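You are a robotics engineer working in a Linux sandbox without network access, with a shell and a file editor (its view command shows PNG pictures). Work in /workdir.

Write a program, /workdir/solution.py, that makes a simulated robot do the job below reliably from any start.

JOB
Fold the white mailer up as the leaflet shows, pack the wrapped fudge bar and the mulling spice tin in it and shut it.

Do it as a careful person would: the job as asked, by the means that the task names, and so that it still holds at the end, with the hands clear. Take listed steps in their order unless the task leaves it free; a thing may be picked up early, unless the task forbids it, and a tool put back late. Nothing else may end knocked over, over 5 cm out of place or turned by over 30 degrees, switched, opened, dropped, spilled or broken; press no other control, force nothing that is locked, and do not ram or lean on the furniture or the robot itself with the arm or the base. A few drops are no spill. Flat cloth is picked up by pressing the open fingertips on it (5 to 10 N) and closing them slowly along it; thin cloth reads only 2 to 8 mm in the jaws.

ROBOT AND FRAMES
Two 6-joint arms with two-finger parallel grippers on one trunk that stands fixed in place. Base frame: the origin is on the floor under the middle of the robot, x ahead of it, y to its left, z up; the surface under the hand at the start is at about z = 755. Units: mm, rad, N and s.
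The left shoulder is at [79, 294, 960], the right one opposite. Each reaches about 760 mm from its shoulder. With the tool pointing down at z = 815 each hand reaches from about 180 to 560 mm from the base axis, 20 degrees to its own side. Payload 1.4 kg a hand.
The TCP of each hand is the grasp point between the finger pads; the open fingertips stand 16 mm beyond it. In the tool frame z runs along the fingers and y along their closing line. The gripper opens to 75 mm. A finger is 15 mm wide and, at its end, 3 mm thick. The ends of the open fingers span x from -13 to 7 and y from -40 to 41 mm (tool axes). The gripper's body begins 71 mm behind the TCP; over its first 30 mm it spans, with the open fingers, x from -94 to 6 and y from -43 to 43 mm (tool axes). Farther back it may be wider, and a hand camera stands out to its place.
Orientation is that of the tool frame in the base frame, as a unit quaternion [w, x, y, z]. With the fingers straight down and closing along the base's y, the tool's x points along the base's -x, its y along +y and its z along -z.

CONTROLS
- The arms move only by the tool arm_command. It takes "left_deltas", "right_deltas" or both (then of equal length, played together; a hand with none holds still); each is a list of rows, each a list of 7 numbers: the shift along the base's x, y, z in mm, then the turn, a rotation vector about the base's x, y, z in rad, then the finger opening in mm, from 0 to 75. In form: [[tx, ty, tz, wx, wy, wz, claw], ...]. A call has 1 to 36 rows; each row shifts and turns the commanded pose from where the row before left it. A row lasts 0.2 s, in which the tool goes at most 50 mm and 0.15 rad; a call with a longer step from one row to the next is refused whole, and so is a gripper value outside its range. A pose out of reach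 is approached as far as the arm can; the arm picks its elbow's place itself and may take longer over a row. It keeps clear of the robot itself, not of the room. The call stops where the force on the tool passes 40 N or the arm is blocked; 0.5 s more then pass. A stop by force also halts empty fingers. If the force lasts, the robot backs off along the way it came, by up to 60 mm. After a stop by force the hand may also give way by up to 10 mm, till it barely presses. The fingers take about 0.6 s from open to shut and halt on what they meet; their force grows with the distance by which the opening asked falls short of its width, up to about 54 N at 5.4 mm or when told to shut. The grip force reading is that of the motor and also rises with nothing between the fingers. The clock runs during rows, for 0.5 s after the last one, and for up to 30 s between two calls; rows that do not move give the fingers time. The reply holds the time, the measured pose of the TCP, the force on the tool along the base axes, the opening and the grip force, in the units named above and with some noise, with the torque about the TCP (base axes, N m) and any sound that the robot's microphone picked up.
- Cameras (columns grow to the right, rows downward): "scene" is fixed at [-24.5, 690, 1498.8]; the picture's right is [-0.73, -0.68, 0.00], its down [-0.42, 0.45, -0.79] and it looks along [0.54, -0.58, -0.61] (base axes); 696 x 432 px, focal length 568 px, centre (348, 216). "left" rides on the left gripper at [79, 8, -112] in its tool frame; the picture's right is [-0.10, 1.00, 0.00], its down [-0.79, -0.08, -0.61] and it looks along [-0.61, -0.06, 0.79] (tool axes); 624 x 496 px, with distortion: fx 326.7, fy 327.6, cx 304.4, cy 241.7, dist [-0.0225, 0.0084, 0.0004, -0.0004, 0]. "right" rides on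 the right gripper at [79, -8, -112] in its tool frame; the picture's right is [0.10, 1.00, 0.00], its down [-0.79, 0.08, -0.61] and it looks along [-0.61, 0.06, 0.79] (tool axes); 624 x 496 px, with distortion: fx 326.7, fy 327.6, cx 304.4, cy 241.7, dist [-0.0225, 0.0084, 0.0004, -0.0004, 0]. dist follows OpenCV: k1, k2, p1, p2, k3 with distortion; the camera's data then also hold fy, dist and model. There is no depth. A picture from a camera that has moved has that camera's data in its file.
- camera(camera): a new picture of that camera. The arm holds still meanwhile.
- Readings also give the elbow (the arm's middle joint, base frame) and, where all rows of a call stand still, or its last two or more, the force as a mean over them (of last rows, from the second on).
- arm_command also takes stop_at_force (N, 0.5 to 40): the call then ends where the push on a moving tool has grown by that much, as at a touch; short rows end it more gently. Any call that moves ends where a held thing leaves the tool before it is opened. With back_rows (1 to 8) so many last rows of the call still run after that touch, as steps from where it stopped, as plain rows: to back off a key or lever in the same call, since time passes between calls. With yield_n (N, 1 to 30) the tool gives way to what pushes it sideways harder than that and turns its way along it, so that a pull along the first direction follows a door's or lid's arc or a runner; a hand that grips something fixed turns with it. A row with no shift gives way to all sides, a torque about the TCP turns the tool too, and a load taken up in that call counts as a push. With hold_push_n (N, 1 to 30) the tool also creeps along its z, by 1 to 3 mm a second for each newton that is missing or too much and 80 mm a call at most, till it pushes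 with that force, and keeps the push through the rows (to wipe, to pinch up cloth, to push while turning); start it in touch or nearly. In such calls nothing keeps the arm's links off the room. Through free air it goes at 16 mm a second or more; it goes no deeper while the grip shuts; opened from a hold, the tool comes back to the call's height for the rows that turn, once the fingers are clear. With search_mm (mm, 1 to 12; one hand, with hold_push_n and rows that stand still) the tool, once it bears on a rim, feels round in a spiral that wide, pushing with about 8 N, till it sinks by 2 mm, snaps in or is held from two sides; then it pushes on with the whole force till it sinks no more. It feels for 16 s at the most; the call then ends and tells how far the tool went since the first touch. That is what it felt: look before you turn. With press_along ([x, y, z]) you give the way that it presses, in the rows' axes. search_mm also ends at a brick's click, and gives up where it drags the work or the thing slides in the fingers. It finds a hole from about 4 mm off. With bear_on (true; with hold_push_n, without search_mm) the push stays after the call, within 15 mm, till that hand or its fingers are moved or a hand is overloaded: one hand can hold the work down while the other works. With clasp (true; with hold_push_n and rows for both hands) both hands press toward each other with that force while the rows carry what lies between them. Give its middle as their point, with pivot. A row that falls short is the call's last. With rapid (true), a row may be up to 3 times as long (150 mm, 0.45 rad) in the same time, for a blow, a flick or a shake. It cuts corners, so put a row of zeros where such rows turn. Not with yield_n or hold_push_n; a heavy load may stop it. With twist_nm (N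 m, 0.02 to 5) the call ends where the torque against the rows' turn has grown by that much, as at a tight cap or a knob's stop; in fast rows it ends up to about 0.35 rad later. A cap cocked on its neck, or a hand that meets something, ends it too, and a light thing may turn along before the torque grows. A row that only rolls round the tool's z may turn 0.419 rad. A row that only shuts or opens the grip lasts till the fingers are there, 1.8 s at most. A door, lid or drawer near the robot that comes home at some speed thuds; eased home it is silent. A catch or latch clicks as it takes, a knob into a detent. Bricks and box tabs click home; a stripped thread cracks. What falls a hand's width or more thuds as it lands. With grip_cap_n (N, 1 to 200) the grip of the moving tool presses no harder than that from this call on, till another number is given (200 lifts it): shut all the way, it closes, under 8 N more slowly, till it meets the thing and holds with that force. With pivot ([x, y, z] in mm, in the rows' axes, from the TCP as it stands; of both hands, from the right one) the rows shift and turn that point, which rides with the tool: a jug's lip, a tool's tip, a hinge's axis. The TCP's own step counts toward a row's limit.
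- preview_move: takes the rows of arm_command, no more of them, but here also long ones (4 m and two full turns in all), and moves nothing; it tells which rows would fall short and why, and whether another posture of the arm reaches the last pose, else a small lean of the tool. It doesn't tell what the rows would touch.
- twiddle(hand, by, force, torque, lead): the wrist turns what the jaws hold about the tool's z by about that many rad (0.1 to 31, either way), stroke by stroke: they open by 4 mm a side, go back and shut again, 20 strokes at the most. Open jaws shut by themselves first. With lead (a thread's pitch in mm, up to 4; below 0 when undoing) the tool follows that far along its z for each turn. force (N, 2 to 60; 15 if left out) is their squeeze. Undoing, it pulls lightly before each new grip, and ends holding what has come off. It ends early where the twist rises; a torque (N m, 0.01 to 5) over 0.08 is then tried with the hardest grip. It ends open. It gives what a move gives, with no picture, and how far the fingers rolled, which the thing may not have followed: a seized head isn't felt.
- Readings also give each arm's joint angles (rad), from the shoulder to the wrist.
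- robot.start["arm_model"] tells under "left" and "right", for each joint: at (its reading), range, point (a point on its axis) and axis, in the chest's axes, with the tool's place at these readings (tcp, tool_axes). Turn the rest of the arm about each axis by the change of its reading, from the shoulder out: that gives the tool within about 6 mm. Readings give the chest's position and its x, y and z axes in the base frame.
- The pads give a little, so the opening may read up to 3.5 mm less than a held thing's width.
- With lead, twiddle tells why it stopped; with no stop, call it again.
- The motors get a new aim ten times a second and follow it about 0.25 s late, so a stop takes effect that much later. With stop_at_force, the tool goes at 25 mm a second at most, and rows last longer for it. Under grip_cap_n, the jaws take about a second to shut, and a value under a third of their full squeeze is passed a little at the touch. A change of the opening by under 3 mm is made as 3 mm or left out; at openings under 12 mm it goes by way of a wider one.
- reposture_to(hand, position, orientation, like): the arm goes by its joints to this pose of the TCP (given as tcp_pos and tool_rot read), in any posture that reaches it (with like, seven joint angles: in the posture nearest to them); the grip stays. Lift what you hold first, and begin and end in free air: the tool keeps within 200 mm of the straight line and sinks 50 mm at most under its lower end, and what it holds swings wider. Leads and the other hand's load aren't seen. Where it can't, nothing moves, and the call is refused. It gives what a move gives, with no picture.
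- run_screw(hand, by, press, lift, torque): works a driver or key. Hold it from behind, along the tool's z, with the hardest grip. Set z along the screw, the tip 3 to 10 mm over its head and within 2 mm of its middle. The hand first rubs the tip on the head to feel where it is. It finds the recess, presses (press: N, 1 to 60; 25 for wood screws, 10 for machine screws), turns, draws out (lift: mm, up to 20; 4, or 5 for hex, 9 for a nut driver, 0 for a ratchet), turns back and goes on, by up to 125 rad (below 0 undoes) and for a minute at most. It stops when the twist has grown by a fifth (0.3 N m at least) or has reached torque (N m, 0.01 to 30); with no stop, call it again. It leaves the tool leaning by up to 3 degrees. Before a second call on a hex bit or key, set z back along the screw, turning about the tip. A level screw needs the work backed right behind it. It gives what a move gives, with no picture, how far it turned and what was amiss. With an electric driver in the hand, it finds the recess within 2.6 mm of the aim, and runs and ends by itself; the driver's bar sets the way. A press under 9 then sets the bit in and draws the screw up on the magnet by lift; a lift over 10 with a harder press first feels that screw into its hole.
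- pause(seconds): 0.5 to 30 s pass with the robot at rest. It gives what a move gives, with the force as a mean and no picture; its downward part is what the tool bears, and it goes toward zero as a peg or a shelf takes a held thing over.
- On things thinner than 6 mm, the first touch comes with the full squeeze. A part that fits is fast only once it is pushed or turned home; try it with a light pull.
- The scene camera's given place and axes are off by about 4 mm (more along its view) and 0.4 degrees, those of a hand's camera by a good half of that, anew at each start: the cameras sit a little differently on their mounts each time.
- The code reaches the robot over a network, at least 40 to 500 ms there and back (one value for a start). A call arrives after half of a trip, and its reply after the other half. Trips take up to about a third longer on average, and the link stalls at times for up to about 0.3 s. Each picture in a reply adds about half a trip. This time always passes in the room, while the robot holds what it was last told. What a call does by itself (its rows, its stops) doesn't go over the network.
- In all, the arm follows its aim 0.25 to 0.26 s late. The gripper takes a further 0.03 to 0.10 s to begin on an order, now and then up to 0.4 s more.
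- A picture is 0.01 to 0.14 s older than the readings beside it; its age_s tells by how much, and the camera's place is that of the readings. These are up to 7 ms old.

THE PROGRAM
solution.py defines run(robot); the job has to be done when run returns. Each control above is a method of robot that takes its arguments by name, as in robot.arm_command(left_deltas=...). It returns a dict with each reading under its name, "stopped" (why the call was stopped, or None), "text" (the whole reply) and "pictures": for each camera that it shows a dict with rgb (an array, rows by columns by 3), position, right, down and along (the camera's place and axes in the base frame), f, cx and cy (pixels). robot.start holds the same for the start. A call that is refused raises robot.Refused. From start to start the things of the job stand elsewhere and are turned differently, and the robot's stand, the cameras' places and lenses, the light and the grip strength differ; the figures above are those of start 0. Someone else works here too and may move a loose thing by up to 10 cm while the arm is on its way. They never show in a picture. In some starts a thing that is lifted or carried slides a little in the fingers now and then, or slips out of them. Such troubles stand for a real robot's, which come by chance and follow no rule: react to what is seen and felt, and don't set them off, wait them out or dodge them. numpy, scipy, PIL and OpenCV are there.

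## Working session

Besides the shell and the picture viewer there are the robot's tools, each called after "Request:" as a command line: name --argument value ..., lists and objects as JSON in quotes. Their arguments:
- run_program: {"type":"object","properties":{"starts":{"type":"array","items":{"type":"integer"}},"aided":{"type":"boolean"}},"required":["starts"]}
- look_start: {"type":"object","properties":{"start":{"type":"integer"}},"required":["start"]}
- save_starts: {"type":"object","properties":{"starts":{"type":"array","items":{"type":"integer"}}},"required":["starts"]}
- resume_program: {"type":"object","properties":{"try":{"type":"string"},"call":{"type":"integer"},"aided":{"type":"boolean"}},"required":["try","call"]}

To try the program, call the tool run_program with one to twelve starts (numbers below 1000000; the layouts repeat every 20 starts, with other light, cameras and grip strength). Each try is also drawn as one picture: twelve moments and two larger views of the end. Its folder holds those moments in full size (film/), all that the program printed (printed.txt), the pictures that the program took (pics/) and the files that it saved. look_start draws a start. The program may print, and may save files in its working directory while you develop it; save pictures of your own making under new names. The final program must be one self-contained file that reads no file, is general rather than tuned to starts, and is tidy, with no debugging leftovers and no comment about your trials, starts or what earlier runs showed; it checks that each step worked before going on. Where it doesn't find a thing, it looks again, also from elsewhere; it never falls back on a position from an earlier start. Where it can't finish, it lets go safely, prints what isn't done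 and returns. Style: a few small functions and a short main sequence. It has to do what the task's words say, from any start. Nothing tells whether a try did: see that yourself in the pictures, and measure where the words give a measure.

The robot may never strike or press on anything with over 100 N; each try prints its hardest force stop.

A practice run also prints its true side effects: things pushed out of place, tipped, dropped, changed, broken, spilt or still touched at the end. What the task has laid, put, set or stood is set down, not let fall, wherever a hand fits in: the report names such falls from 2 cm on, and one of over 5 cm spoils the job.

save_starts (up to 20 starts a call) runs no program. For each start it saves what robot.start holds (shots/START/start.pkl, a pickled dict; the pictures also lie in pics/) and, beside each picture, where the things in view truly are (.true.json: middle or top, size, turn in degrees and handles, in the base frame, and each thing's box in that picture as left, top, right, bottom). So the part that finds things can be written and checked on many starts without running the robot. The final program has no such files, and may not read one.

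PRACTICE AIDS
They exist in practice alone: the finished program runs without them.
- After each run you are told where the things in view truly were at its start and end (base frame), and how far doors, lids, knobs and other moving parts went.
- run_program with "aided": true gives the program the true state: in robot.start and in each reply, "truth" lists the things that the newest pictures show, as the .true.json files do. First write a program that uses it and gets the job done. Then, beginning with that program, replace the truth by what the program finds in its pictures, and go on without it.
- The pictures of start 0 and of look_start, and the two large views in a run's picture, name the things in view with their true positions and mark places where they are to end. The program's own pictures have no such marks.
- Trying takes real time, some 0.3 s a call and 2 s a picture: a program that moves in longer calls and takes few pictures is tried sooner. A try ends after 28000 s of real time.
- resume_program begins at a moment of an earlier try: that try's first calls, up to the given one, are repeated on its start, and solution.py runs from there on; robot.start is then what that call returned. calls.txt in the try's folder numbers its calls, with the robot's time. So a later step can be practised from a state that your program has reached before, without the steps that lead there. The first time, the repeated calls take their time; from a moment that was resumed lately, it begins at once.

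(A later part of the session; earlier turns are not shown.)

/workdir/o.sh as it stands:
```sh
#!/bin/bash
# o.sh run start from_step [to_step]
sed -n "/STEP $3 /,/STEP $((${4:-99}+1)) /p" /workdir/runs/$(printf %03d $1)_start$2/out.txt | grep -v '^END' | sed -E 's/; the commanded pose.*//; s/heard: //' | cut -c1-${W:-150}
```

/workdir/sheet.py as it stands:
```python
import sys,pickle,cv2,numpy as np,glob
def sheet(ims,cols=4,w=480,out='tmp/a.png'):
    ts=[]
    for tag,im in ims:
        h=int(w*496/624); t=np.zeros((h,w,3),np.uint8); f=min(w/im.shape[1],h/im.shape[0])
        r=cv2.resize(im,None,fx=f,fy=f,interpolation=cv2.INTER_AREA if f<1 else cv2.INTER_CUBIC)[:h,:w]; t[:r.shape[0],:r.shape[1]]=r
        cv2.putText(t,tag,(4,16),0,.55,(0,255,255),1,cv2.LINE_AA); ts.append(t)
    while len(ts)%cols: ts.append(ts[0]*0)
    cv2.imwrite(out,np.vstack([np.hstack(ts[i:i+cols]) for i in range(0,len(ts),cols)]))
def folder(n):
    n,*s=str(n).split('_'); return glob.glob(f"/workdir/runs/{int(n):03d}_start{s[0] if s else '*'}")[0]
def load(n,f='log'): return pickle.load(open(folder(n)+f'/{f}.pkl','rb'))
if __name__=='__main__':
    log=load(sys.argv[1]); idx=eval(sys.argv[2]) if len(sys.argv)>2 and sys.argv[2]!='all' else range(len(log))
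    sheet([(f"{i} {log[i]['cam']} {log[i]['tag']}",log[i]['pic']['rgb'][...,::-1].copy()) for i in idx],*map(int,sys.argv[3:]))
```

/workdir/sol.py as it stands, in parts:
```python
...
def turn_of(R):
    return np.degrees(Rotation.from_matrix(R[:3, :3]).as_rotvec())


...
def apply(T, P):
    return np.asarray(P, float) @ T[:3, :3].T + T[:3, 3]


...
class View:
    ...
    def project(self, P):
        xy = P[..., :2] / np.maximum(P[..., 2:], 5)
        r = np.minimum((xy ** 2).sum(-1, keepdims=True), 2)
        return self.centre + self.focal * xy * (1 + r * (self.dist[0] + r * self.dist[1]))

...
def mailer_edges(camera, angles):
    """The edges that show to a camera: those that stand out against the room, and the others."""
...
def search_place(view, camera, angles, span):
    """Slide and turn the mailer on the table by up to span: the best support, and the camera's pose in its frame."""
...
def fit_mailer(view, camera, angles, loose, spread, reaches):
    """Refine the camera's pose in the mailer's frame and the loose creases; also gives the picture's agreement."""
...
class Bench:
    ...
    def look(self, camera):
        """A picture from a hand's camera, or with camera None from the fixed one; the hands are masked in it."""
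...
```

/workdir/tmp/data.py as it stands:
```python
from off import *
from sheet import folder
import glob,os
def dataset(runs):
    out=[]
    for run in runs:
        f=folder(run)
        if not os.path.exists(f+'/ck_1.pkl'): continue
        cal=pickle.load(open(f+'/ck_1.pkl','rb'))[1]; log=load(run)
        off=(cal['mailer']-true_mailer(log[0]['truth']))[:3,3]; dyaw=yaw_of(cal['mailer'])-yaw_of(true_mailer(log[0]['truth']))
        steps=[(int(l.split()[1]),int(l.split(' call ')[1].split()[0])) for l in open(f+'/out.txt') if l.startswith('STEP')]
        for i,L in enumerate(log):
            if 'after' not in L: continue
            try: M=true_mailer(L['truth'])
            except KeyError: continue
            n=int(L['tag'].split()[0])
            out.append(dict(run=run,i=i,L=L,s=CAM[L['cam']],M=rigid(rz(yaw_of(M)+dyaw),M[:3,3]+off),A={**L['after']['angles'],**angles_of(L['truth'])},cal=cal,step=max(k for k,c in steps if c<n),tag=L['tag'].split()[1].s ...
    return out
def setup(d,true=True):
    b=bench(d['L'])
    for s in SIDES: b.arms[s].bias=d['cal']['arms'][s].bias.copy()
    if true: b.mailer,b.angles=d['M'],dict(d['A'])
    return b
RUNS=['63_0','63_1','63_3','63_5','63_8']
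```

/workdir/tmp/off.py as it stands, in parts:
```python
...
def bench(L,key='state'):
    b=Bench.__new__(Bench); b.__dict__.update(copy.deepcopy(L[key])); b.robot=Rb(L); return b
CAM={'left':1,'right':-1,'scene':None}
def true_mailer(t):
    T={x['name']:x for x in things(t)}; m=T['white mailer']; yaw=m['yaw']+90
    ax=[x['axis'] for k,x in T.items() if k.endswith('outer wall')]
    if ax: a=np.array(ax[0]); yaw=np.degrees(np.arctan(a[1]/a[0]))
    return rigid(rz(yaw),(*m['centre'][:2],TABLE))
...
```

Request:
run_program --starts '[102,104,105,106,107,109,110,111,113,117]' --aided true

```text
start 102: the program ran to its end; ended at 788 s after 386 calls; force stops 0; side effects: none; picture: runs/065_start102/film.png
truly, at the start (base frame, mm): white mailer middle [275.0, -70.0, 756.0], turned -90.0 degrees; wrapped fudge bar middle [381.0, 311.0, 764.0], turned -159.0 degrees; white mailer inside top [279.0, -70.0, 758.0], turned -90.0 degrees; mulling spice tin middle [403.0, -379.0, 764.0], turned -94.0 degrees; white mailer left wall top middle [275.0, 83.0, 756.0], turned to 0.0 degrees (shut 90.0, open 0.0); white mailer left inner wall middle [275.0, 116.0, 756.0], turned to 0.0 degrees (shut 90.0, open 0.0); white mailer left back ear middle [358.0, 39.0, 756.0], turned to 0.0 degrees (shut 90.0, open 0.0); white mailer left outer wall middle [275.0, 49.0, 756.0], turned to -0.0 degrees (shut 90.0, open 0.0); white mailer left lid wing middle [443.0, 29.0, 756.0], turned to 0.0 degrees (shut 90.0, open 0.0); white mailer left front ear middle [192.0, 39.0, 756.0], turned to -0.0 degrees (shut 90.0, open 0.0); white mailer back wall middle [360.0, -70.0, 756.0], turned to -0.0 degrees (shut 90.0, open 0.0); white mailer lid middle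 [442.0, -70.0, 756.0], turned to -0.0 degrees (shut 90.0, open 0.0); white mailer front wall middle [191.0, -70.0, 756.0], turned to 0.0 degrees (shut 90.0, open 0.0); white mailer right inner wall middle [275.0, -256.0, 756.0], turned to 0.0 degrees (shut 90.0, open 0.0); white mailer tuck flap middle [522.0, -70.0, 756.0], turned to -0.0 degrees (shut 90.0, open 0.0); white mailer right back ear middle [358.0, -179.0, 756.0], turned to 0.0 degrees (shut 90.0, open 0.0)
truly, at the end (base frame, mm): white mailer middle [374.0, -13.0, 756.0], turned -91.0 degrees; wrapped fudge bar middle [366.0, 313.0, 764.0], turned -158.0 degrees; white mailer inside top [378.0, -13.0, 758.0], turned -91.0 degrees; mulling spice tin middle [403.0, -379.0, 764.0], turned -94.0 degrees; white mailer right lid wing middle [427.0, -113.0, 870.0], turned to 0.1 degrees (shut 90.0, open 0.0); white mailer left lid wing middle [431.0, 85.0, 870.0], turned to -0.1 degrees (shut 90.0, open 0.0); white mailer right wall top middle [372.0, -98.0, 818.0], turned to 81.9 degrees (shut 90.0, open 0.0); white mailer left wall top middle [376.0, 72.0, 818.0], turned to 81.7 degrees (shut 90.0, open 0.0); white mailer tuck flap middle [433.0, -14.0, 949.0], turned to -4.7 degrees (shut 90.0, open 0.0); white mailer right outer wall middle [372.0, -101.0, 787.0], turned to 89.6 degrees (shut 90.0, open 0.0); white mailer left outer wall middle [376.0, 76.0, 787.0], turned to 89.6 degrees (shut 90.0, open 0.0); white mailer right inner wall middle [372.0, -94.0, 788.0], turned to 97.3 degrees (shut 90.0, open 0.0); white mailer left inner wall middle [375.0, 68.0, 789.0], turned to 97.5 degrees (shut 90.0, open 0.0); white mailer lid middle [429.0, -14.0, 870.0], turned to -0.2 degrees (shut 90.0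, open 0.0); white mailer left front ear middle [345.0, 73.0, 786.0], turned to 89.5 degrees (shut 90.0, open 0.0); white mailer left back ear middle [406.0, 72.0, 786.0], turned to 89.5 degrees (shut 90.0, open 0.0)
truly, parts that move: white mailer left wall top turns from 90 (shut) to 0 (open) degrees: 0 at the start, -0.2 to 93.9 on the way, 81.7 at the end; white mailer left inner wall turns from 90 (shut) to 0 (open) degrees: 0 at the start, 0 to 109.7 on the way, 97.5 at the end; white mailer left back ear turns from 90 (shut) to 0 (open) degrees: 0 at the start, -19.2 to 148.8 on the way, 89.5 at the end; white mailer left outer wall turns from 90 (shut) to 0 (open) degrees: -0 at the start, -0 to 90 on the way, 89.6 at the end; white mailer left lid wing turns from 90 (shut) to 0 (open) degrees: 0 at the start, -11 to 48.4 on the way, -0.1 at the end; white mailer left front ear turns from 90 (shut) to 0 (open) degrees: -0 at the start, -27.8 to 154.3 on the way, 89.5 at the end; white mailer back wall turns from 90 (shut) to 0 (open) degrees: -0 at the start, -0.1 to 144.8 on the way, 89.3 at the end; white mailer lid turns from 90 (shut) to 0 (open) degrees: -0 at the start, -17.5 to 8.3 on the way, -0.2 at the end
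FAILED 10 pack the fudge bar

start 104: the program ran to its end; ended at 794 s after 360 calls; force stops 0; side effects: none; picture: runs/065_start104/film.png
truly, at the start (base frame, mm): white mailer middle [375.0, -20.0, 756.0], turned -90.0 degrees; wrapped fudge bar middle [534.0, 345.0, 764.0], turned 122.0 degrees; white mailer inside top [379.0, -20.0, 758.0], turned -90.0 degrees; mulling spice tin middle [528.0, -298.0, 764.0], turned -95.0 degrees; white mailer left front ear middle [292.0, 89.0, 756.0], turned to -0.0 degrees (shut 90.0, open 0.0); white mailer left wall top middle [375.0, 133.0, 756.0], turned to 0.0 degrees (shut 90.0, open 0.0); white mailer left outer wall middle [375.0, 99.0, 756.0], turned to -0.0 degrees (shut 90.0, open 0.0); white mailer left inner wall middle [375.0, 166.0, 756.0], turned to 0.0 degrees (shut 90.0, open 0.0); white mailer front wall middle [291.0, -20.0, 756.0], turned to 0.0 degrees (shut 90.0, open 0.0); white mailer left back ear middle [458.0, 89.0, 756.0], turned to 0.0 degrees (shut 90.0, open 0.0); white mailer back wall middle [460.0, -20.0, 756.0], turned to -0.0 degrees (shut 90.0, open 0.0); white mailer left lid wing middle [543.0, 79.0, 756.0], turned to 0.0 degrees (shut 90.0, open 0.0); white mailer right front ear middle [292.0, -129.0, 756.0], turned to -0.0 degrees (shut 90.0, open 0.0); white mailer right outer wall middle [375.0, -139.0, 756.0], turned to -0.0 degrees (shut 90.0, open 0.0); white mailer right inner wall middle [375.0, -206.0, 756.0], turned to 0.0 degrees (shut 90.0, open 0.0); white mailer lid middle [542.0, -20.0, 756.0], turned to -0.0 degrees (shut 90.0, open 0.0)
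truly, at the end (base frame, mm): white mailer middle [376.0, 2.0, 756.0], turned -90.0 degrees; wrapped fudge bar middle [534.0, 345.0, 764.0], turned 122.0 degrees; white mailer inside top [380.0, 2.0, 758.0], turned -90.0 degrees; white mailer right lid wing middle [451.0, -97.0, 869.0], turned to 0.0 degrees (shut 90.0, open 0.0); white mailer left lid wing middle [450.0, 102.0, 869.0], turned to -0.5 degrees (shut 90.0, open 0.0); white mailer left wall top middle [376.0, 128.0, 808.0], turned to 32.5 degrees (shut 90.0, open 0.0); white mailer left inner wall middle [376.0, 100.0, 821.0], turned to 76.2 degrees (shut 90.0, open 0.0); white mailer right inner wall middle [378.0, -184.0, 758.0], turned to 0.3 degrees (shut 90.0, open 0.0); white mailer left outer wall middle [376.0, 109.0, 781.0], turned to 52.1 degrees (shut 90.0, open 0.0); white mailer right wall top middle [377.0, -151.0, 757.0], turned to 0.5 degrees (shut 90.0, open 0.0); white mailer right front ear middle [346.0, -82.0, 786.0], turned to 92.7 degrees (shut 90.0, open 0.0); white mailer right back ear middle [412.0, -82.0, 789.0], turned to 90.9 degrees (shut 90.0, open 0.0); white mailer left front ear middle [345.0, 87.0, 786.0], turned to 89.9 degrees (shut 90.0, open 0.0); white mailer left back ear middle [411.0, 88.0, 789.0], turned to 88.7 degrees (shut 90.0, open 0.0); white mailer right outer wall middle [377.0, -117.0, 757.0], turned to 0.5 degrees (shut 90.0, open 0.0); white mailer lid middle [450.0, 3.0, 868.0], turned to -0.4 degrees (shut 90.0, open 0.0)
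truly, parts that move: white mailer left front ear turns from 90 (shut) to 0 (open) degrees: -0 at the start, -28.5 to 154.3 on the way, 89.9 at the end; white mailer left wall top turns from 90 (shut) to 0 (open) degrees: 0 at the start, -9.7 to 62.8 on the way, 32.5 at the end; white mailer left outer wall turns from 90 (shut) to 0 (open) degrees: -0 at the start, -0 to 91 on the way, 52.1 at the end; white mailer left inner wall turns from 90 (shut) to 0 (open) degrees: 0 at the start, 0 to 129.5 on the way, 76.2 at the end; white mailer front wall turns from 90 (shut) to 0 (open) degrees: 0 at the start, 0 to 148.8 on the way, 88.5 at the end; white mailer left back ear turns from 90 (shut) to 0 (open) degrees: 0 at the start, -10.2 to 151.9 on the way, 88.7 at the end; white mailer back wall turns from 90 (shut) to 0 (open) degrees: -0 at the start, -0.1 to 141.1 on the way, 80.6 at the end; white mailer left lid wing turns from 90 (shut) to 0 (open) degrees: 0 at the start, -12.5 to 47.6 on the way, -0.5 at the end
FAILED 8 lock the left side wall

start 105: the program ran to its end; ended at 817 s after 369 calls; force stops 0; side effects: none; picture: runs/065_start105/film.png
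truly, at the start (base frame, mm): white mailer middle [375.0, 130.0, 756.0], turned -90.0 degrees; wrapped fudge bar middle [511.0, 474.0, 764.0], turned -93.0 degrees; white mailer inside top [379.0, 130.0, 758.0], turned -90.0 degrees; mulling spice tin middle [544.0, -192.0, 764.0], turned -44.0 degrees; white mailer left inner wall middle [375.0, 316.0, 756.0], turned to 0.0 degrees (shut 90.0, open 0.0); white mailer left wall top middle [375.0, 283.0, 756.0], turned to 0.0 degrees (shut 90.0, open 0.0); white mailer left front ear middle [292.0, 239.0, 756.0], turned to -0.0 degrees (shut 90.0, open 0.0); white mailer left outer wall middle [375.0, 249.0, 756.0], turned to -0.0 degrees (shut 90.0, open 0.0); white mailer right inner wall middle [375.0, -56.0, 756.0], turned to 0.0 degrees (shut 90.0, open 0.0); white mailer right wall top middle [375.0, -23.0, 756.0], turned to 0.0 degrees (shut 90.0, open 0.0); white mailer left back ear middle [458.0, 239.0, 756.0], turned to 0.0 degrees (shut 90.0, open 0.0)
truly, at the end (base frame, mm): white mailer middle [388.0, -5.0, 756.0], turned -92.0 degrees; wrapped fudge bar middle [392.0, 25.0, 767.0], turned 179.0 degrees; white mailer inside top [392.0, -5.0, 758.0], turned -92.0 degrees; mulling spice tin middle [544.0, -192.0, 764.0], turned -44.0 degrees; white mailer left lid wing middle [448.0, 93.0, 870.0], turned to -0.7 degrees (shut 90.0, open 0.0); white mailer right lid wing middle [442.0, -106.0, 870.0], turned to -1.3 degrees (shut 90.0, open 0.0); white mailer left wall top middle [391.0, 80.0, 818.0], turned to 82.1 degrees (shut 90.0, open 0.0); white mailer right wall top middle [386.0, -90.0, 818.0], turned to 81.5 degrees (shut 90.0, open 0.0); white mailer tuck flap middle [449.0, -6.0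, 949.0], turned to -4.5 degrees (shut 90.0, open 0.0); white mailer left outer wall middle [391.0, 84.0, 787.0], turned to 89.6 degrees (shut 90.0, open 0.0); white mailer right outer wall middle [386.0, -93.0, 787.0], turned to 89.6 degrees (shut 90.0, open 0.0); white mailer left inner wall middle [391.0, 77.0, 788.0], turned to 97.1 degrees (shut 90.0, open 0.0); white mailer right inner wall middle [386.0, -86.0, 789.0], turned to 97.7 degrees (shut 90.0, open 0.0); white mailer lid middle [445.0, -6.0, 870.0], turned to -0.9 degrees (shut 90.0, open 0.0); white mailer left front ear middle [360.0, 81.0, 786.0], turned to 89.5 degrees (shut 90.0, open 0.0); white mailer right front ear middle [355.0, -89.0, 786.0], turned to 89.5 degrees (shut 90.0, open 0.0)
truly, parts that move: white mailer left inner wall turns from 90 (shut) to 0 (open) degrees: 0 at the start, 0 to 105.9 on the way, 97.1 at the end; white mailer left wall top turns from 90 (shut) to 0 (open) degrees: 0 at the start, -0.1 to 90.7 on the way, 82.1 at the end; white mailer left front ear turns from 90 (shut) to 0 (open) degrees: -0 at the start, -26.4 to 150.3 on the way, 89.5 at the end; white mailer left outer wall turns from 90 (shut) to 0 (open) degrees: -0 at the start, -0 to 90.2 on the way, 89.6 at the end; white mailer right inner wall turns from 90 (shut) to 0 (open) degrees: 0 at the start, 0 to 103.4 on the way, 97.7 at the end; white mailer right wall top turns from 90 (shut) to 0 (open) degrees: 0 at the start, -1 to 86.8 on the way, 81.5 at the end; white mailer left back ear turns from 90 (shut) to 0 (open) degrees: 0 at the start, -15.9 to 156.3 on the way, 89.5 at the end; white mailer right outer wall turns from 90 (shut) to 0 (open) degrees: -0 at the start, -1.2 to 89.8 on the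 way, 89.6 at the end
FAILED 11 pack the spice tin

start 106: the program ran to its end; ended at 892 s after 451 calls; force stops 0; side effects: none; picture: runs/065_start106/film.png
truly, at the start (base frame, mm): white mailer middle [325.0, 80.0, 756.0], turned -90.0 degrees; wrapped fudge bar middle [445.0, 435.0, 764.0], turned 145.0 degrees; white mailer inside top [329.0, 80.0, 758.0], turned -90.0 degrees; mulling spice tin middle [476.0, -184.0, 764.0], turned -95.0 degrees; white mailer right front ear middle [242.0, -29.0, 756.0], turned to -0.0 degrees (shut 90.0, open 0.0); white mailer right outer wall middle [325.0, -39.0, 756.0], turned to -0.0 degrees (shut 90.0, open 0.0); white mailer right wall top middle [325.0, -73.0, 756.0], turned to 0.0 degrees (shut 90.0, open 0.0); white mailer right inner wall middle [325.0, -106.0, 756.0], turned to 0.0 degrees (shut 90.0, open 0.0); white mailer front wall middle [241.0, 80.0, 756.0], turned to 0.0 degrees (shut 90.0, open 0.0); white mailer right back ear middle [408.0, -29.0, 756.0], turned to 0.0 degrees (shut 90.0, open 0.0); white mailer back wall middle [410.0, 80.0, 756.0], turned to -0.0 degrees (shut 90.0, open 0.0); white mailer right lid wing middle [493.0, -19.0, 756.0], turned to 0.0 degrees (shut 90.0, open 0.0); white mailer left front ear middle [242.0, 189.0, 756.0], turned to -0.0 degrees (shut 90.0, open 0.0); white mailer left outer wall middle [325.0, 199.0, 756.0], turned to -0.0 degrees (shut 90.0, open 0.0); white mailer lid middle [492.0, 80.0, 756.0], turned to -0.0 degrees (shut 90.0, open 0.0); white mailer left inner wall middle [325.0, 266.0, 756.0], turned to 0.0 degrees (shut 90.0, open 0.0)
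truly, at the end (base frame, mm): white mailer middle [385.0, -4.0, 756.0], turned -90.0 degrees; wrapped fudge bar middle [388.0, 28.0, 767.0], turned 179.0 degrees; white mailer inside top [389.0, -4.0, 758.0], turned -90.0 degrees; mulling spice tin middle [469.0, -350.0, 764.0], turned -94.0 degrees; white mailer left lid wing middle [442.0, 95.0, 870.0], turned to -0.6 degrees (shut 90.0, open 0.0); white mailer left wall top middle [386.0, 82.0, 818.0], turned to 82.0 degrees (shut 90.0, open 0.0); white mailer tuck flap middle [446.0, -4.0, 949.0], turned to -4.2 degrees (shut 90.0, open 0.0); white mailer left outer wall middle [386.0, 85.0, 787.0], turned to 89.6 degrees (shut 90.0, open 0.0); white mailer lid middle [441.0, -4.0, 870.0], turned to -1.0 degrees (shut 90.0, open 0.0); white mailer left inner wall middle [386.0, 78.0, 788.0], turned to 97.3 degrees (shut 90.0, open 0.0); white mailer right lid wing middle [441.0, -104.0, 870.0], turned to -1.0 degrees (shut 90.0, open 0.0); white mailer front wall middle [331.0, -3.0, 787.0], turned to 89.2 degrees (shut 90.0, open 0.0); white mailer back wall middle [439.0, -4.0, 787.0], turned to 89.3 degrees (shut 90.0, open 0.0); white mailer right wall top middle [384.0, -89.0, 818.0], turned to 82.5 degrees (shut 90.0, open 0.0); white mailer right back ear middle [415.0, -89.0, 786.0], turned to 89.5 degrees (shut 90.0, open 0.0); white mailer right outer wall middle [384.0, -92.0, 787.0], turned to 89.6 degrees (shut 90.0, open 0.0)
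truly, parts that move: white mailer right front ear turns from 90 (shut) to 0 (open) degrees: -0 at the start, -27.9 to 154.6 on the way, 89.5 at the end; white mailer right outer wall turns from 90 (shut) to 0 (open) degrees: -0 at the start, -0.3 to 89.8 on the way, 89.6 at the end; white mailer right wall top turns from 90 (shut) to 0 (open) degrees: 0 at the start, -0.9 to 98 on the way, 82.5 at the end; white mailer right inner wall turns from 90 (shut) to 0 (open) degrees: 0 at the start, 0 to 106.1 on the way, 96.8 at the end; white mailer front wall turns from 90 (shut) to 0 (open) degrees: 0 at the start, 0 to 148.6 on the way, 89.2 at the end; white mailer right back ear turns from 90 (shut) to 0 (open) degrees: 0 at the start, -21.6 to 151.2 on the way, 89.5 at the end; white mailer back wall turns from 90 (shut) to 0 (open) degrees: -0 at the start, -0.2 to 145.7 on the way, 89.3 at the end; white mailer right lid wing turns from 90 (shut) to 0 (open) degrees: 0 at the start, -1 to 0.2 on the way, -1 at the end
FAILED 11 pack the spice tin

start 107: the program ran to its end; ended at 857 s after 404 calls; force stops 1, the hardest at 40 N; side effects: none; picture: runs/065_start107/film.png
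truly, at the start (base frame, mm): white mailer middle [375.0, -20.0, 756.0], turned -90.0 degrees; wrapped fudge bar middle [521.0, 329.0, 764.0], turned 1.0 degrees; white mailer inside top [379.0, -20.0, 758.0], turned -90.0 degrees; mulling spice tin middle [544.0, -294.0, 764.0], turned 88.0 degrees; white mailer left front ear middle [292.0, 89.0, 756.0], turned to -0.0 degrees (shut 90.0, open 0.0); white mailer left wall top middle [375.0, 133.0, 756.0], turned to 0.0 degrees (shut 90.0, open 0.0); white mailer left outer wall middle [375.0, 99.0, 756.0], turned to -0.0 degrees (shut 90.0, open 0.0); white mailer left inner wall middle [375.0, 166.0, 756.0], turned to 0.0 degrees (shut 90.0, open 0.0); white mailer front wall middle [291.0, -20.0, 756.0], turned to 0.0 degrees (shut 90.0, open 0.0); white mailer left back ear middle [458.0, 89.0, 756.0], turned to 0.0 degrees (shut 90.0, open 0.0); white mailer back wall middle [460.0, -20.0, 756.0], turned to -0.0 degrees (shut 90.0, open 0.0); white mailer left lid wing middle [543.0, 79.0, 756.0], turned to 0.0 degrees (shut 90.0, open 0.0); white mailer right front ear middle [292.0, -129.0, 756.0], turned to -0.0 degrees (shut 90.0, open 0.0); white mailer right outer wall middle [375.0, -139.0, 756.0], turned to -0.0 degrees (shut 90.0, open 0.0); white mailer lid middle [542.0, -20.0, 756.0], turned to -0.0 degrees (shut 90.0, open 0.0); white mailer right back ear middle [458.0, -129.0, 756.0], turned to 0.0 degrees (shut 90.0, open 0.0)
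truly, at the end (base frame, mm): white mailer middle [377.0, -4.0, 756.0], turned -90.0 degrees; wrapped fudge bar middle [506.0, 324.0, 764.0], turned 1.0 degrees; white mailer inside top [381.0, -4.0, 758.0], turned -90.0 degrees; mulling spice tin middle [544.0, -294.0, 764.0], turned 88.0 degrees; white mailer right lid wing middle [431.0, -104.0, 870.0], turned to -0.7 degrees (shut 90.0, open 0.0); white mailer left lid wing middle [432.0, 95.0, 870.0], turned to -1.8 degrees (shut 90.0, open 0.0); white mailer right wall top middle [377.0, -89.0, 818.0], turned to 80.7 degrees (shut 90.0, open 0.0); white mailer left wall top middle [377.0, 81.0, 818.0], turned to 82.5 degrees (shut 90.0, open 0.0); white mailer tuck flap middle [432.0, -4.0, 949.0], turned to 0.1 degrees (shut 90.0, open 0.0); white mailer right outer wall middle [377.0, -93.0, 787.0], turned to 89.6 degrees (shut 90.0, open 0.0); white mailer right inner wall middle [377.0, -86.0, 789.0], turned to 98.5 degrees (shut 90.0, open 0.0); white mailer left outer wall middle [377.0, 84.0, 787.0], turned to 89.6 degrees (shut 90.0, open 0.0); white mailer lid middle [431.0, -4.0, 870.0], turned to -1.0 degrees (shut 90.0, open 0.0); white mailer left inner wall middle [377.0, 77.0, 788.0], turned to 96.8 degrees (shut 90.0, open 0.0); white mailer left front ear middle [346.0, 81.0, 786.0], turned to 89.5 degrees (shut 90.0, open 0.0); white mailer left back ear middle [407.0, 81.0, 785.0], turned to 89.5 degrees (shut 90.0, open 0.0)
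truly, parts that move: white mailer left front ear turns from 90 (shut) to 0 (open) degrees: -0 at the start, -28 to 154.8 on the way, 89.5 at the end; white mailer left wall top turns from 90 (shut) to 0 (open) degrees: 0 at the start, -0.2 to 97.9 on the way, 82.5 at the end; white mailer left outer wall turns from 90 (shut) to 0 (open) degrees: -0 at the start, -0 to 90 on the way, 89.6 at the end; white mailer left inner wall turns from 90 (shut) to 0 (open) degrees: 0 at the start, -0.1 to 111.1 on the way, 96.8 at the end; white mailer front wall turns from 90 (shut) to 0 (open) degrees: 0 at the start, 0 to 148.7 on the way, 89.1 at the end; white mailer left back ear turns from 90 (shut) to 0 (open) degrees: 0 at the start, -29.6 to 149.2 on the way, 89.5 at the end; white mailer back wall turns from 90 (shut) to 0 (open) degrees: -0 at the start, -0.2 to 148.7 on the way, 90.3 at the end; white mailer left lid wing turns from 90 (shut) to 0 (open) degrees: 0 at the start, -11.6 to 49.3 on the way, -1.8 at the end
FAILED 10 pack the fudge bar

start 109: the program ran to its end; ended at 1010 s after 429 calls; force stops 0; side effects: none; picture: runs/065_start109/film.png
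truly, at the start (base frame, mm): white mailer middle [325.0, 80.0, 756.0], turned -90.0 degrees; wrapped fudge bar middle [388.0, 474.0, 764.0], turned 20.0 degrees; white mailer inside top [329.0, 80.0, 758.0], turned -90.0 degrees; mulling spice tin middle [479.0, -289.0, 764.0], turned -103.0 degrees; white mailer left wall top middle [325.0, 233.0, 756.0], turned to 0.0 degrees (shut 90.0, open 0.0); white mailer left inner wall middle [325.0, 266.0, 756.0], turned to 0.0 degrees (shut 90.0, open 0.0); white mailer left outer wall middle [325.0, 199.0, 756.0], turned to -0.0 degrees (shut 90.0, open 0.0); white mailer left front ear middle [242.0, 189.0, 756.0], turned to -0.0 degrees (shut 90.0, open 0.0); white mailer left back ear middle [408.0, 189.0, 756.0], turned to 0.0 degrees (shut 90.0, open 0.0); white mailer front wall middle [241.0, 80.0, 756.0], turned to 0.0 degrees (shut 90.0, open 0.0); white mailer back wall middle [410.0, 80.0, 756.0], turned to -0.0 degrees (shut 90.0, open 0.0); white mailer left lid wing middle [493.0, 179.0, 756.0], turned to 0.0 degrees (shut 90.0, open 0.0); white mailer lid middle [492.0, 80.0, 756.0], turned to -0.0 degrees (shut 90.0, open 0.0); white mailer right front ear middle [242.0, -29.0, 756.0], turned to -0.0 degrees (shut 90.0, open 0.0); white mailer right outer wall middle [325.0, -39.0, 756.0], turned to -0.0 degrees (shut 90.0, open 0.0); white mailer right back ear middle [408.0, -29.0, 756.0], turned to 0.0 degrees (shut 90.0, open 0.0)
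truly, at the end (base frame, mm): white mailer middle [343.0, 17.0, 756.0], turned -80.0 degrees; wrapped fudge bar middle [337.0, 50.0, 767.0], turned 9.0 degrees; white mailer inside top [347.0, 18.0, 758.0], turned -80.0 degrees; mulling spice tin middle [348.0, -12.0, 767.0], turned -171.0 degrees; white mailer left lid wing middle [379.0, 124.0, 870.0], turned to -1.8 degrees (shut 90.0, open 0.0); white mailer right lid wing middle [413.0, -71.0, 870.0], turned to 0.5 degrees (shut 90.0, open 0.0); white mailer left wall top middle [328.0, 101.0, 818.0], turned to 80.4 degrees (shut 90.0, open 0.0); white mailer right wall top middle [358.0, -67.0, 818.0], turned to 84.9 degrees (shut 90.0, open 0.0); white mailer tuck flap middle [380.0, 23.0, 944.0], turned to 36.8 degrees (shut 90.0, open 0.0); white mailer left outer wall middle [327.0, 104.0, 787.0], turned to 89.6 degrees (shut 90.0, open 0.0); white mailer left inner wall middle [328.0, 97.0, 789.0], turned to 98.9 degrees (shut 90.0, open 0.0); white mailer right outer wall middle [358.0, -70.0, 787.0], turned to 89.6 degrees (shut 90.0, open 0.0); white mailer lid middle [396.0, 26.0, 870.0], turned to -0.1 degrees (shut 90.0, open 0.0); white mailer left front ear middle [298.0, 95.0, 786.0], turned to 89.5 degrees (shut 90.0, open 0.0); white mailer right inner wall middle [357.0, -63.0, 788.0], turned to 94.4 degrees (shut 90.0, open 0.0); white mailer right front ear middle [328.0, -72.0, 786.0], turned to 89.5 degrees (shut 90.0, open 0.0)
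truly, parts that move: white mailer left wall top turns from 90 (shut) to 0 (open) degrees: 0 at the start, -0.1 to 93.3 on the way, 80.4 at the end; white mailer left inner wall turns from 90 (shut) to 0 (open) degrees: 0 at the start, 0 to 112.8 on the way, 98.9 at the end; white mailer left outer wall turns from 90 (shut) to 0 (open) degrees: -0 at the start, -0 to 90.2 on the way, 89.6 at the end; white mailer left front ear turns from 90 (shut) to 0 (open) degrees: -0 at the start, -31.8 to 151.6 on the way, 89.5 at the end; white mailer left back ear turns from 90 (shut) to 0 (open) degrees: 0 at the start, -29.2 to 150.4 on the way, 89.5 at the end; white mailer front wall turns from 90 (shut) to 0 (open) degrees: 0 at the start, 0 to 149.6 on the way, 89.5 at the end; white mailer back wall turns from 90 (shut) to 0 (open) degrees: -0 at the start, -0.1 to 148.7 on the way, 90.2 at the end; white mailer left lid wing turns from 90 (shut) to 0 (open) degrees: 0 at the start, -12.4 to 50.6 on the way, -1.8 at the end
FAILED 12 fold the tuck flap

start 110: the program ran to its end; ended at 836 s after 406 calls; force stops 0; side effects: none; picture: runs/065_start110/film.png
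truly, at the start (base frame, mm): white mailer middle [425.0, 130.0, 756.0], turned -90.0 degrees; wrapped fudge bar middle [585.0, 492.0, 764.0], turned 151.0 degrees; white mailer inside top [429.0, 130.0, 758.0], turned -90.0 degrees; mulling spice tin middle [558.0, -237.0, 764.0], turned -100.0 degrees; white mailer left inner wall middle [425.0, 316.0, 756.0], turned to 0.0 degrees (shut 90.0, open 0.0); white mailer left front ear middle [342.0, 239.0, 756.0], turned to -0.0 degrees (shut 90.0, open 0.0); white mailer left wall top middle [425.0, 283.0, 756.0], turned to 0.0 degrees (shut 90.0, open 0.0); white mailer left outer wall middle [425.0, 249.0, 756.0], turned to -0.0 degrees (shut 90.0, open 0.0); white mailer right inner wall middle [425.0, -56.0, 756.0], turned to 0.0 degrees (shut 90.0, open 0.0)
truly, at the end (base frame, mm): white mailer middle [383.0, -6.0, 756.0], turned -91.0 degrees; wrapped fudge bar middle [580.0, 496.0, 764.0], turned 151.0 degrees; white mailer inside top [387.0, -6.0, 758.0], turned -91.0 degrees; mulling spice tin middle [558.0, -237.0, 764.0], turned -100.0 degrees; white mailer right lid wing middle [437.0, -106.0, 870.0], turned to 0.0 degrees (shut 90.0, open 0.0); white mailer left lid wing middle [441.0, 92.0, 870.0], turned to 1.6 degrees (shut 90.0, open 0.0); white mailer right wall top middle [381.0, -91.0, 818.0], turned to 83.1 degrees (shut 90.0, open 0.0); white mailer left wall top middle [385.0, 80.0, 818.0], turned to 79.9 degrees (shut 90.0, open 0.0); white mailer tuck flap middle [442.0, -7.0, 949.0], turned to -3.3 degrees (shut 90.0, open 0.0); white mailer right outer wall middle [381.0, -94.0, 787.0], turned to 89.6 degrees (shut 90.0, open 0.0); white mailer right inner wall middle [381.0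, -87.0, 788.0], turned to 96.2 degrees (shut 90.0, open 0.0); white mailer left outer wall middle [385.0, 83.0, 787.0], turned to 89.6 degrees (shut 90.0, open 0.0); white mailer lid middle [439.0, -7.0, 870.0], turned to -0.6 degrees (shut 90.0, open 0.0); white mailer left inner wall middle [385.0, 76.0, 789.0], turned to 99.3 degrees (shut 90.0, open 0.0); white mailer left front ear middle [354.0, 80.0, 786.0], turned to 89.5 degrees (shut 90.0, open 0.0); white mailer left back ear middle [416.0, 79.0, 786.0], turned to 89.5 degrees (shut 90.0, open 0.0)
truly, parts that move: white mailer left inner wall turns from 90 (shut) to 0 (open) degrees: 0 at the start, 0 to 111.7 on the way, 99.3 at the end; white mailer left front ear turns from 90 (shut) to 0 (open) degrees: -0 at the start, -27.8 to 150.8 on the way, 89.5 at the end; white mailer left wall top turns from 90 (shut) to 0 (open) degrees: 0 at the start, -0.2 to 93.3 on the way, 79.9 at the end; white mailer left outer wall turns from 90 (shut) to 0 (open) degrees: -0 at the start, -0 to 90.3 on the way, 89.6 at the end; white mailer right inner wall turns from 90 (shut) to 0 (open) degrees: 0 at the start, 0 to 110.7 on the way, 96.2 at the end; white mailer right wall top turns from 90 (shut) to 0 (open) degrees: 0 at the start, -1 to 99.4 on the way, 83.1 at the end; white mailer right outer wall turns from 90 (shut) to 0 (open) degrees: -0 at the start, -1.9 to 90.4 on the way, 89.6 at the end; white mailer right front ear turns from 90 (shut) to 0 (open) degrees: -0 at the start, -27.8 to 160 on the way, 89.5 at the end
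FAILED 10 pack the fudge bar

start 111: the program ran to its end; ended at 850 s after 374 calls; force stops 1, the hardest at 40 N; side effects: none; picture: runs/065_start111/film.png
truly, at the start (base frame, mm): white mailer middle [275.0, 80.0, 756.0], turned -90.0 degrees; wrapped fudge bar middle [428.0, 413.0, 764.0], turned 25.0 degrees; white mailer inside top [279.0, 80.0, 758.0], turned -90.0 degrees; mulling spice tin middle [401.0, -192.0, 764.0], turned -94.0 degrees; white mailer right outer wall middle [275.0, -39.0, 756.0], turned to -0.0 degrees (shut 90.0, open 0.0); white mailer right wall top middle [275.0, -73.0, 756.0], turned to 0.0 degrees (shut 90.0, open 0.0); white mailer right front ear middle [192.0, -29.0, 756.0], turned to -0.0 degrees (shut 90.0, open 0.0); white mailer right back ear middle [358.0, -29.0, 756.0], turned to 0.0 degrees (shut 90.0, open 0.0); white mailer right inner wall middle [275.0, -106.0, 756.0], turned to 0.0 degrees (shut 90.0, open 0.0); white mailer front wall middle [191.0, 80.0, 756.0], turned to 0.0 degrees (shut 90.0, open 0.0); white mailer left inner wall middle [275.0, 266.0, 756.0], turned to 0.0 degrees (shut 90.0, open 0.0); white mailer left wall top middle [275.0, 233.0, 756.0], turned to 0.0 degrees (shut 90.0, open 0.0); white mailer back wall middle [360.0, 80.0, 756.0], turned to -0.0 degrees (shut 90.0, open 0.0); white mailer left outer wall middle [275.0, 199.0, 756.0], turned to -0.0 degrees (shut 90.0, open 0.0); white mailer left back ear middle [358.0, 189.0, 756.0], turned to 0.0 degrees (shut 90.0, open 0.0); white mailer right lid wing middle [443.0, -19.0, 756.0], turned to 0.0 degrees (shut 90.0, open 0.0)
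truly, at the end (base frame, mm): white mailer middle [380.0, -2.0, 756.0], turned -90.0 degrees; wrapped fudge bar middle [428.0, 413.0, 764.0], turned 25.0 degrees; white mailer inside top [384.0, -2.0, 758.0], turned -90.0 degrees; mulling spice tin middle [403.0, -358.0, 764.0], turned -95.0 degrees; white mailer right lid wing middle [456.0, -101.0, 868.0], turned to 0.2 degrees (shut 90.0, open 0.0); white mailer left lid wing middle [455.0, 97.0, 868.0], turned to 0.4 degrees (shut 90.0, open 0.0); white mailer left wall top middle [380.0, 124.0, 808.0], turned to 36.2 degrees (shut 90.0, open 0.0); white mailer left inner wall middle [380.0, 96.0, 821.0], turned to 73.4 degrees (shut 90.0, open 0.0); white mailer right inner wall middle [380.0, -188.0, 757.0], turned to 0.3 degrees (shut 90.0, open 0.0); white mailer left outer wall middle [380.0, 105.0, 781.0], turned to 51.9 degrees (shut 90.0, open 0.0); white mailer right wall top middle [380.0, -155.0, 757.0], turned to -0.1 degrees (shut 90.0, open 0.0); white mailer right front ear middle [349.0, -86.0, 786.0], turned to 92.8 degrees (shut 90.0, open 0.0); white mailer right back ear middle [416.0, -87.0, 790.0], turned to 90.0 degrees (shut 90.0, open 0.0); white mailer left front ear middle [349.0, 83.0, 786.0], turned to 89.9 degrees (shut 90.0, open 0.0); white mailer left back ear middle [416.0, 84.0, 790.0], turned to 88.4 degrees (shut 90.0, open 0.0); white mailer right outer wall middle [380.0, -121.0, 757.0], turned to 0.5 degrees (shut 90.0, open 0.0)
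truly, parts that move: white mailer right outer wall turns from 90 (shut) to 0 (open) degrees: -0 at the start, -2.1 to 8.2 on the way, 0.5 at the end; white mailer right wall top turns from 90 (shut) to 0 (open) degrees: 0 at the start, -0.7 to 0.8 on the way, -0.1 at the end; white mailer right front ear turns from 90 (shut) to 0 (open) degrees: -0 at the start, -27.3 to 156.7 on the way, 92.8 at the end; white mailer right back ear turns from 90 (shut) to 0 (open) degrees: 0 at the start, -6.6 to 152.1 on the way, 90 at the end; white mailer right inner wall turns from 90 (shut) to 0 (open) degrees: 0 at the start, 0 to 1.1 on the way, 0.3 at the end; white mailer front wall turns from 90 (shut) to 0 (open) degrees: 0 at the start, 0 to 148 on the way, 88.4 at the end; white mailer left inner wall turns from 90 (shut) to 0 (open) degrees: 0 at the start, 0 to 123.9 on the way, 73.4 at the end; white mailer left wall top turns from 90 (shut) to 0 (open) degrees: 0 at the start, -0.2 to 71.4 on the way, 36.2 at the end
FAILED 8 lock the left side wall

start 113: the program ran to its end; ended at 87 s after 48 calls; force stops 0; side effects: none; picture: runs/065_start113/film.png
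truly, at the start (base frame, mm): white mailer middle [425.0, 30.0, 756.0], turned -90.0 degrees; wrapped fudge bar middle [556.0, 348.0, 764.0], turned -9.0 degrees; white mailer inside top [429.0, 30.0, 758.0], turned -90.0 degrees; mulling spice tin middle [565.0, -311.0, 764.0], turned -96.0 degrees; white mailer left inner wall middle [425.0, 216.0, 756.0], turned to 0.0 degrees (shut 90.0, open 0.0); white mailer right inner wall middle [425.0, -156.0, 756.0], turned to 0.0 degrees (shut 90.0, open 0.0); white mailer left wall top middle [425.0, 183.0, 756.0], turned to 0.0 degrees (shut 90.0, open 0.0); white mailer left front ear middle [342.0, 139.0, 756.0], turned to -0.0 degrees (shut 90.0, open 0.0); white mailer right wall top middle [425.0, -123.0, 756.0], turned to 0.0 degrees (shut 90.0, open 0.0); white mailer right front ear middle [342.0, -79.0, 756.0], turned to -0.0 degrees (shut 90.0, open 0.0); white mailer left outer wall middle [425.0, 149.0, 756.0], turned to -0.0 degrees (shut 90.0, open 0.0)
truly, at the end (base frame, mm): white mailer middle [425.0, 30.0, 756.0], turned -90.0 degrees; wrapped fudge bar middle [556.0, 348.0, 764.0], turned -9.0 degrees; white mailer inside top [429.0, 30.0, 758.0], turned -90.0 degrees; mulling spice tin middle [565.0, -311.0, 764.0], turned -96.0 degrees; white mailer right inner wall middle [425.0, -156.0, 756.0], turned to 0.0 degrees (shut 90.0, open 0.0); white mailer left inner wall middle [425.0, 216.0, 756.0], turned to 0.0 degrees (shut 90.0, open 0.0); white mailer right wall top middle [425.0, -123.0, 756.0], turned to 0.0 degrees (shut 90.0, open 0.0); white mailer left wall top middle [425.0, 183.0, 756.0], turned to 0.0 degrees (shut 90.0, open 0.0); white mailer right outer wall middle [425.0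, -89.0, 756.0], turned to -0.0 degrees (shut 90.0, open 0.0); white mailer left outer wall middle [425.0, 149.0, 756.0], turned to -0.0 degrees (shut 90.0, open 0.0); white mailer right front ear middle [342.0, -79.0, 756.0], turned to -0.0 degrees (shut 90.0, open 0.0); white mailer left front ear middle [342.0, 139.0, 756.0], turned to -0.0 degrees (shut 90.0, open 0.0); white mailer right back ear middle [508.0, -79.0, 756.0], turned to 0.0 degrees (shut 90.0, open 0.0); white mailer left back ear middle [508.0, 139.0, 756.0], turned to 0.0 degrees (shut 90.0, open 0.0); white mailer right lid wing middle [593.0, -70.0, 756.0], turned to 0.0 degrees (shut 90.0, open 0.0); white mailer left lid wing middle [593.0, 129.0, 756.0], turned to 0.0 degrees (shut 90.0, open 0.0)
truly, parts that move: white mailer left inner wall turns from 90 (shut) to 0 (open) degrees: 0 at the start, 0 to 0 on the way, 0 at the end; white mailer right inner wall turns from 90 (shut) to 0 (open) degrees: 0 at the start, 0 to 0 on the way, 0 at the end; white mailer left wall top turns from 90 (shut) to 0 (open) degrees: 0 at the start, 0 to 0 on the way, 0 at the end; white mailer left front ear turns from 90 (shut) to 0 (open) degrees: -0 at the start, -0 to -0 on the way, -0 at the end; white mailer right wall top turns from 90 (shut) to 0 (open) degrees: 0 at the start, 0 to 0 on the way, 0 at the end; white mailer right front ear turns from 90 (shut) to 0 (open) degrees: -0 at the start, -0 to -0 on the way, -0 at the end; white mailer left outer wall turns from 90 (shut) to 0 (open) degrees: -0 at the start, -0 to -0 on the way, -0 at the end; white mailer right outer wall turns from 90 (shut) to 0 (open) degrees: -0 at the start, -0 to -0 on the way, -0 at the end
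FAILED 0 find the mailer

start 117: the program ran to its end; ended at 1160 s after 520 calls; force stops 0; side effects: none; picture: runs/065_start117/film.png
truly, at the start (base frame, mm): white mailer middle [375.0, 130.0, 756.0], turned -90.0 degrees; wrapped fudge bar middle [461.0, 478.0, 764.0], turned -77.0 degrees; white mailer inside top [379.0, 130.0, 758.0], turned -90.0 degrees; white mailer left inner wall middle [375.0, 316.0, 756.0], turned to 0.0 degrees (shut 90.0, open 0.0); white mailer left wall top middle [375.0, 283.0, 756.0], turned to 0.0 degrees (shut 90.0, open 0.0); white mailer left front ear middle [292.0, 239.0, 756.0], turned to -0.0 degrees (shut 90.0, open 0.0); white mailer left outer wall middle [375.0, 249.0, 756.0], turned to -0.0 degrees (shut 90.0, open 0.0); white mailer right inner wall middle [375.0, -56.0, 756.0], turned to 0.0 degrees (shut 90.0, open 0.0); white mailer right wall top middle [375.0, -23.0, 756.0], turned to 0.0 degrees (shut 90.0, open 0.0); white mailer left back ear middle [458.0, 239.0, 756.0], turned to 0.0 degrees (shut 90.0, open 0.0)
truly, at the end (base frame, mm): white mailer middle [381.0, 4.0, 756.0], turned -89.0 degrees; white mailer left wall top middle [379.0, 89.0, 818.0], turned to 81.0 degrees (shut 90.0, open 0.0); white mailer right wall top middle [382.0, -81.0, 818.0], turned to 83.4 degrees (shut 90.0, open 0.0); white mailer left lid wing middle [380.0, 81.0, 793.0], turned to 91.4 degrees (shut 90.0, open 0.0); white mailer right lid wing middle [383.0, -72.0, 793.0], turned to 91.2 degrees (shut 90.0, open 0.0); white mailer right outer wall middle [382.0, -84.0, 787.0], turned to 89.6 degrees (shut 90.0, open 0.0); white mailer left outer wall middle [379.0, 93.0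, 787.0], turned to 89.6 degrees (shut 90.0, open 0.0); white mailer left inner wall middle [379.0, 86.0, 789.0], turned to 98.2 degrees (shut 90.0, open 0.0); white mailer right inner wall middle [382.0, -77.0, 788.0], turned to 95.9 degrees (shut 90.0, open 0.0); white mailer lid middle [381.0, 4.0, 815.0], turned to 91.3 degrees (shut 90.0, open 0.0); white mailer tuck flap middle [329.0, 3.0, 786.0], turned to 88.2 degrees (shut 90.0, open 0.0); white mailer front wall middle [326.0, 3.0, 787.0], turned to 89.3 degrees (shut 90.0, open 0.0); white mailer back wall middle [434.0, 5.0, 787.0], turned to 91.1 degrees (shut 90.0, open 0.0)
truly, parts that move: white mailer left inner wall turns from 90 (shut) to 0 (open) degrees: 0 at the start, 0 to 106 on the way, 98.2 at the end; white mailer left wall top turns from 90 (shut) to 0 (open) degrees: 0 at the start, -0.2 to 88.6 on the way, 81 at the end; white mailer left front ear turns from 90 (shut) to 0 (open) degrees: -0 at the start, -33.1 to 151.2 on the way, 89.5 at the end; white mailer left outer wall turns from 90 (shut) to 0 (open) degrees: -0 at the start, -0 to 90 on the way, 89.6 at the end; white mailer right inner wall turns from 90 (shut) to 0 (open) degrees: 0 at the start, 0 to 105.7 on the way, 95.9 at the end; white mailer right wall top turns from 90 (shut) to 0 (open) degrees: 0 at the start, -0.9 to 98.1 on the way, 83.4 at the end; white mailer left back ear turns from 90 (shut) to 0 (open) degrees: 0 at the start, -15.2 to 149.7 on the way, 89.5 at the end; white mailer right outer wall turns from 90 (shut) to 0 (open) degrees: -0 at the start, -0.8 to 90.4 on the way, 89.6 at the end
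all done
```

```bash
cd /workdir; for f in runs/065_*; do echo "${f#runs/065_start}: $(awk '/^STEP/{s=$2} /^Trouble/{sub("Trouble: ","");printf "[%s %s] ",s,$0} /STOP/&&!/left the tool/{printf "{%s %s %s} ",s,$2,$3}' $f/out.txt | cut -c1-420)"; done; ./o.sh 65 113 0 | cut -c1-200
```

```text
102: [0 the flat mailer is not in sight] [4 the front wall stays flat] [10 the mailer is not in sight] [10 the mailer is not in sight] [10 the mailer is not in sight] 
104: [4 the front wall stays flat] [8 the left side wall does not lock] [8 the left side wall does not lock] [8 the left side wall does not lock] 
105: [11 the spice tin is not where it was seen] [11 the spice tin is not where it was seen] [11 the spice tin is not where it was seen] 
106: [10 the mailer is not in sight] [10 the mailer is not in sight] [11 the mailer is not in sight] [11 the mailer is not in sight] [11 the mailer is not in sight] 
107: [4 the front wall does not stand] {9 292 seat_tabs:1086} [9 stopped in row 3 (left hand): the force on the tool passed its limit at 40 N (the readings are from after the stop); the commanded pose is now the measured one] [10 the mailer is not in sight] [10 the mailer is not in sight] [10 the mailer is not in sight] 
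109: [9 the right side wall does not lock] [12 the tuck flap does not stay bent] [12 the tuck flap does not stay bent] [12 the tuck flap does not stay bent] 
110: [9 the right side wall does not lock] [10 the mailer is not in sight] [10 the mailer is not in sight] [10 the mailer is not in sight] 
111: {3 67 peel:876} [3 stopped in row 4 (left hand): the force on the tool passed its limit at 40 N (the readings are from after the stop); the commanded pose is now the measured one] [8 the left side wall does not lock] [8 the left side wall does not lock] [8 the left side wall does not lock] 
113: [0 the flat mailer is not in sight] [0 the flat mailer is not in sight] [0 the flat mailer is not in sight] 
117: [10 the mailer is not in sight] [10 the mailer is not in sight] [14 the right wing does not stay in] 
STEP 0 find the mailer call 0 t0 real0
Trouble: the flat mailer is not in sight
Trouble: the flat mailer is not in sight
Trouble: the flat mailer is not in sight
```

```bash
cd /workdir/tmp && cat > e10.py <<'EOF'
from data import *
from PIL import Image
def draw(v,cam,angles,col,im,Z=1):
    for E in mailer_edges(cam,angles):
        for p in v.project(apply(inv(cam),E[:,0]))*Z: cv2.circle(im,tuple(p.astype(int)),1,col,-1)
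T=[]
for run in('65_113','65_102'):
  for i,l in enumerate(load(run)[:16]):
    if 'sight_blank' not in l['tag']: continue
    s=CAM[l['cam']]; b=bench(l); v=b.look(s); g=inv(b.mailer)@v.pose
    c0=search_place(v,g,b.angles,56)[1]; c,_,a=fit_mailer(v,c0,b.angles,{},vec(15,15,15,4,4,4),(30,20,10,4))
    print(run,i,s,round(a,2),(c0-g)[:3,3],(c-g)[:3,3],turn_of(c@inv(g)),(b.mailer-true_mailer(l['truth']))[:3,3])
    if a<.55 and (not T or run=='65_102'):
        im=v.rgb.copy(); draw(v,g,b.angles,(0,0,255),im); draw(v,c,b.angles,(255,0,0),im); T.append(im)
Image.fromarray(np.hstack(T[:2])).save('a.png')
EOF
python3 e10.py | awk 'NR<=5 || /65_102/' | head -14
```

```text
65_113 1 1 0.94 [ 0.9 20.2  0. ] [ 3.3 -1.7  2.9] [ 3.6  0.7 -3.7] [ -8. -10.   0.]
65_113 2 1 0.35 [-8.2 37.7  0. ] [  1.4  18.9 -11.2] [ 0.6 -0.2 -4.4] [ -8. -10.   0.]
65_113 4 1 0.93 [-12.   4.   0.] [-10.5 -15.    3.8] [3.7 0.5 1.2] [-12. -14.   0.]
65_113 5 1 0.81 [-23.7  33.9   0. ] [-12.8  -8.5  -2.7] [2.5 1.  0.9] [-12. -14.   0.]
65_113 6 1 0.96 [-21.1  -1.2   0. ] [-15.1 -11.6   4.1] [3.1 0.9 1.2] [-12. -14.   0.]
65_102 1 1 0.82 [25.1 22.   0. ] [1. 6. 2.] [ 2.5 -3.6 -3.1] [2. 2. 0.]
65_102 2 1 0.42 [49.5 44.   0. ] [23.5 13.7 11.4] [ 4.6 -1.7 -5.6] [2. 2. 0.]
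65_102 4 1 0.83 [26.  26.3  0. ] [ 4.1  9.7 -2.3] [ 2.6 -3.5 -3.2] [ 2. 10.  0.]
65_102 5 1 0.95 [12.6 49.1  0. ] [ 4.4  8.5 -4.6] [ 3.3 -3.7 -1.9] [ 2. 10.  0.]
65_102 6 1 0.94 [28.4 15.2  0. ] [9.2 7.1 4.4] [ 2.5 -3.7 -2.7] [ 2. 10.  0.]
65_102 7 1 0.96 [29.8 11.4  0. ] [9.8 6.3 5.7] [ 2.8 -4.1 -2.1] [ 2. 10.  0.]
65_102 8 -1 0.83 [-2.8 63.6  0. ] [-16.3  21.    3. ] [ 4.2 -0.7 -5.7] [ 2. 10.  0.]
65_102 9 -1 0.95 [-5.3 42.8  0. ] [-9.8 19.   3.6] [ 1.8 -0.4 -5.4] [ 2. 10.  0.]
65_102 10 -1 0.92 [-9.4 20.9  0. ] [-18.3  11.4  -3.1] [ 3.  -1.3 -5.7] [ 2. 10.  0.]
```

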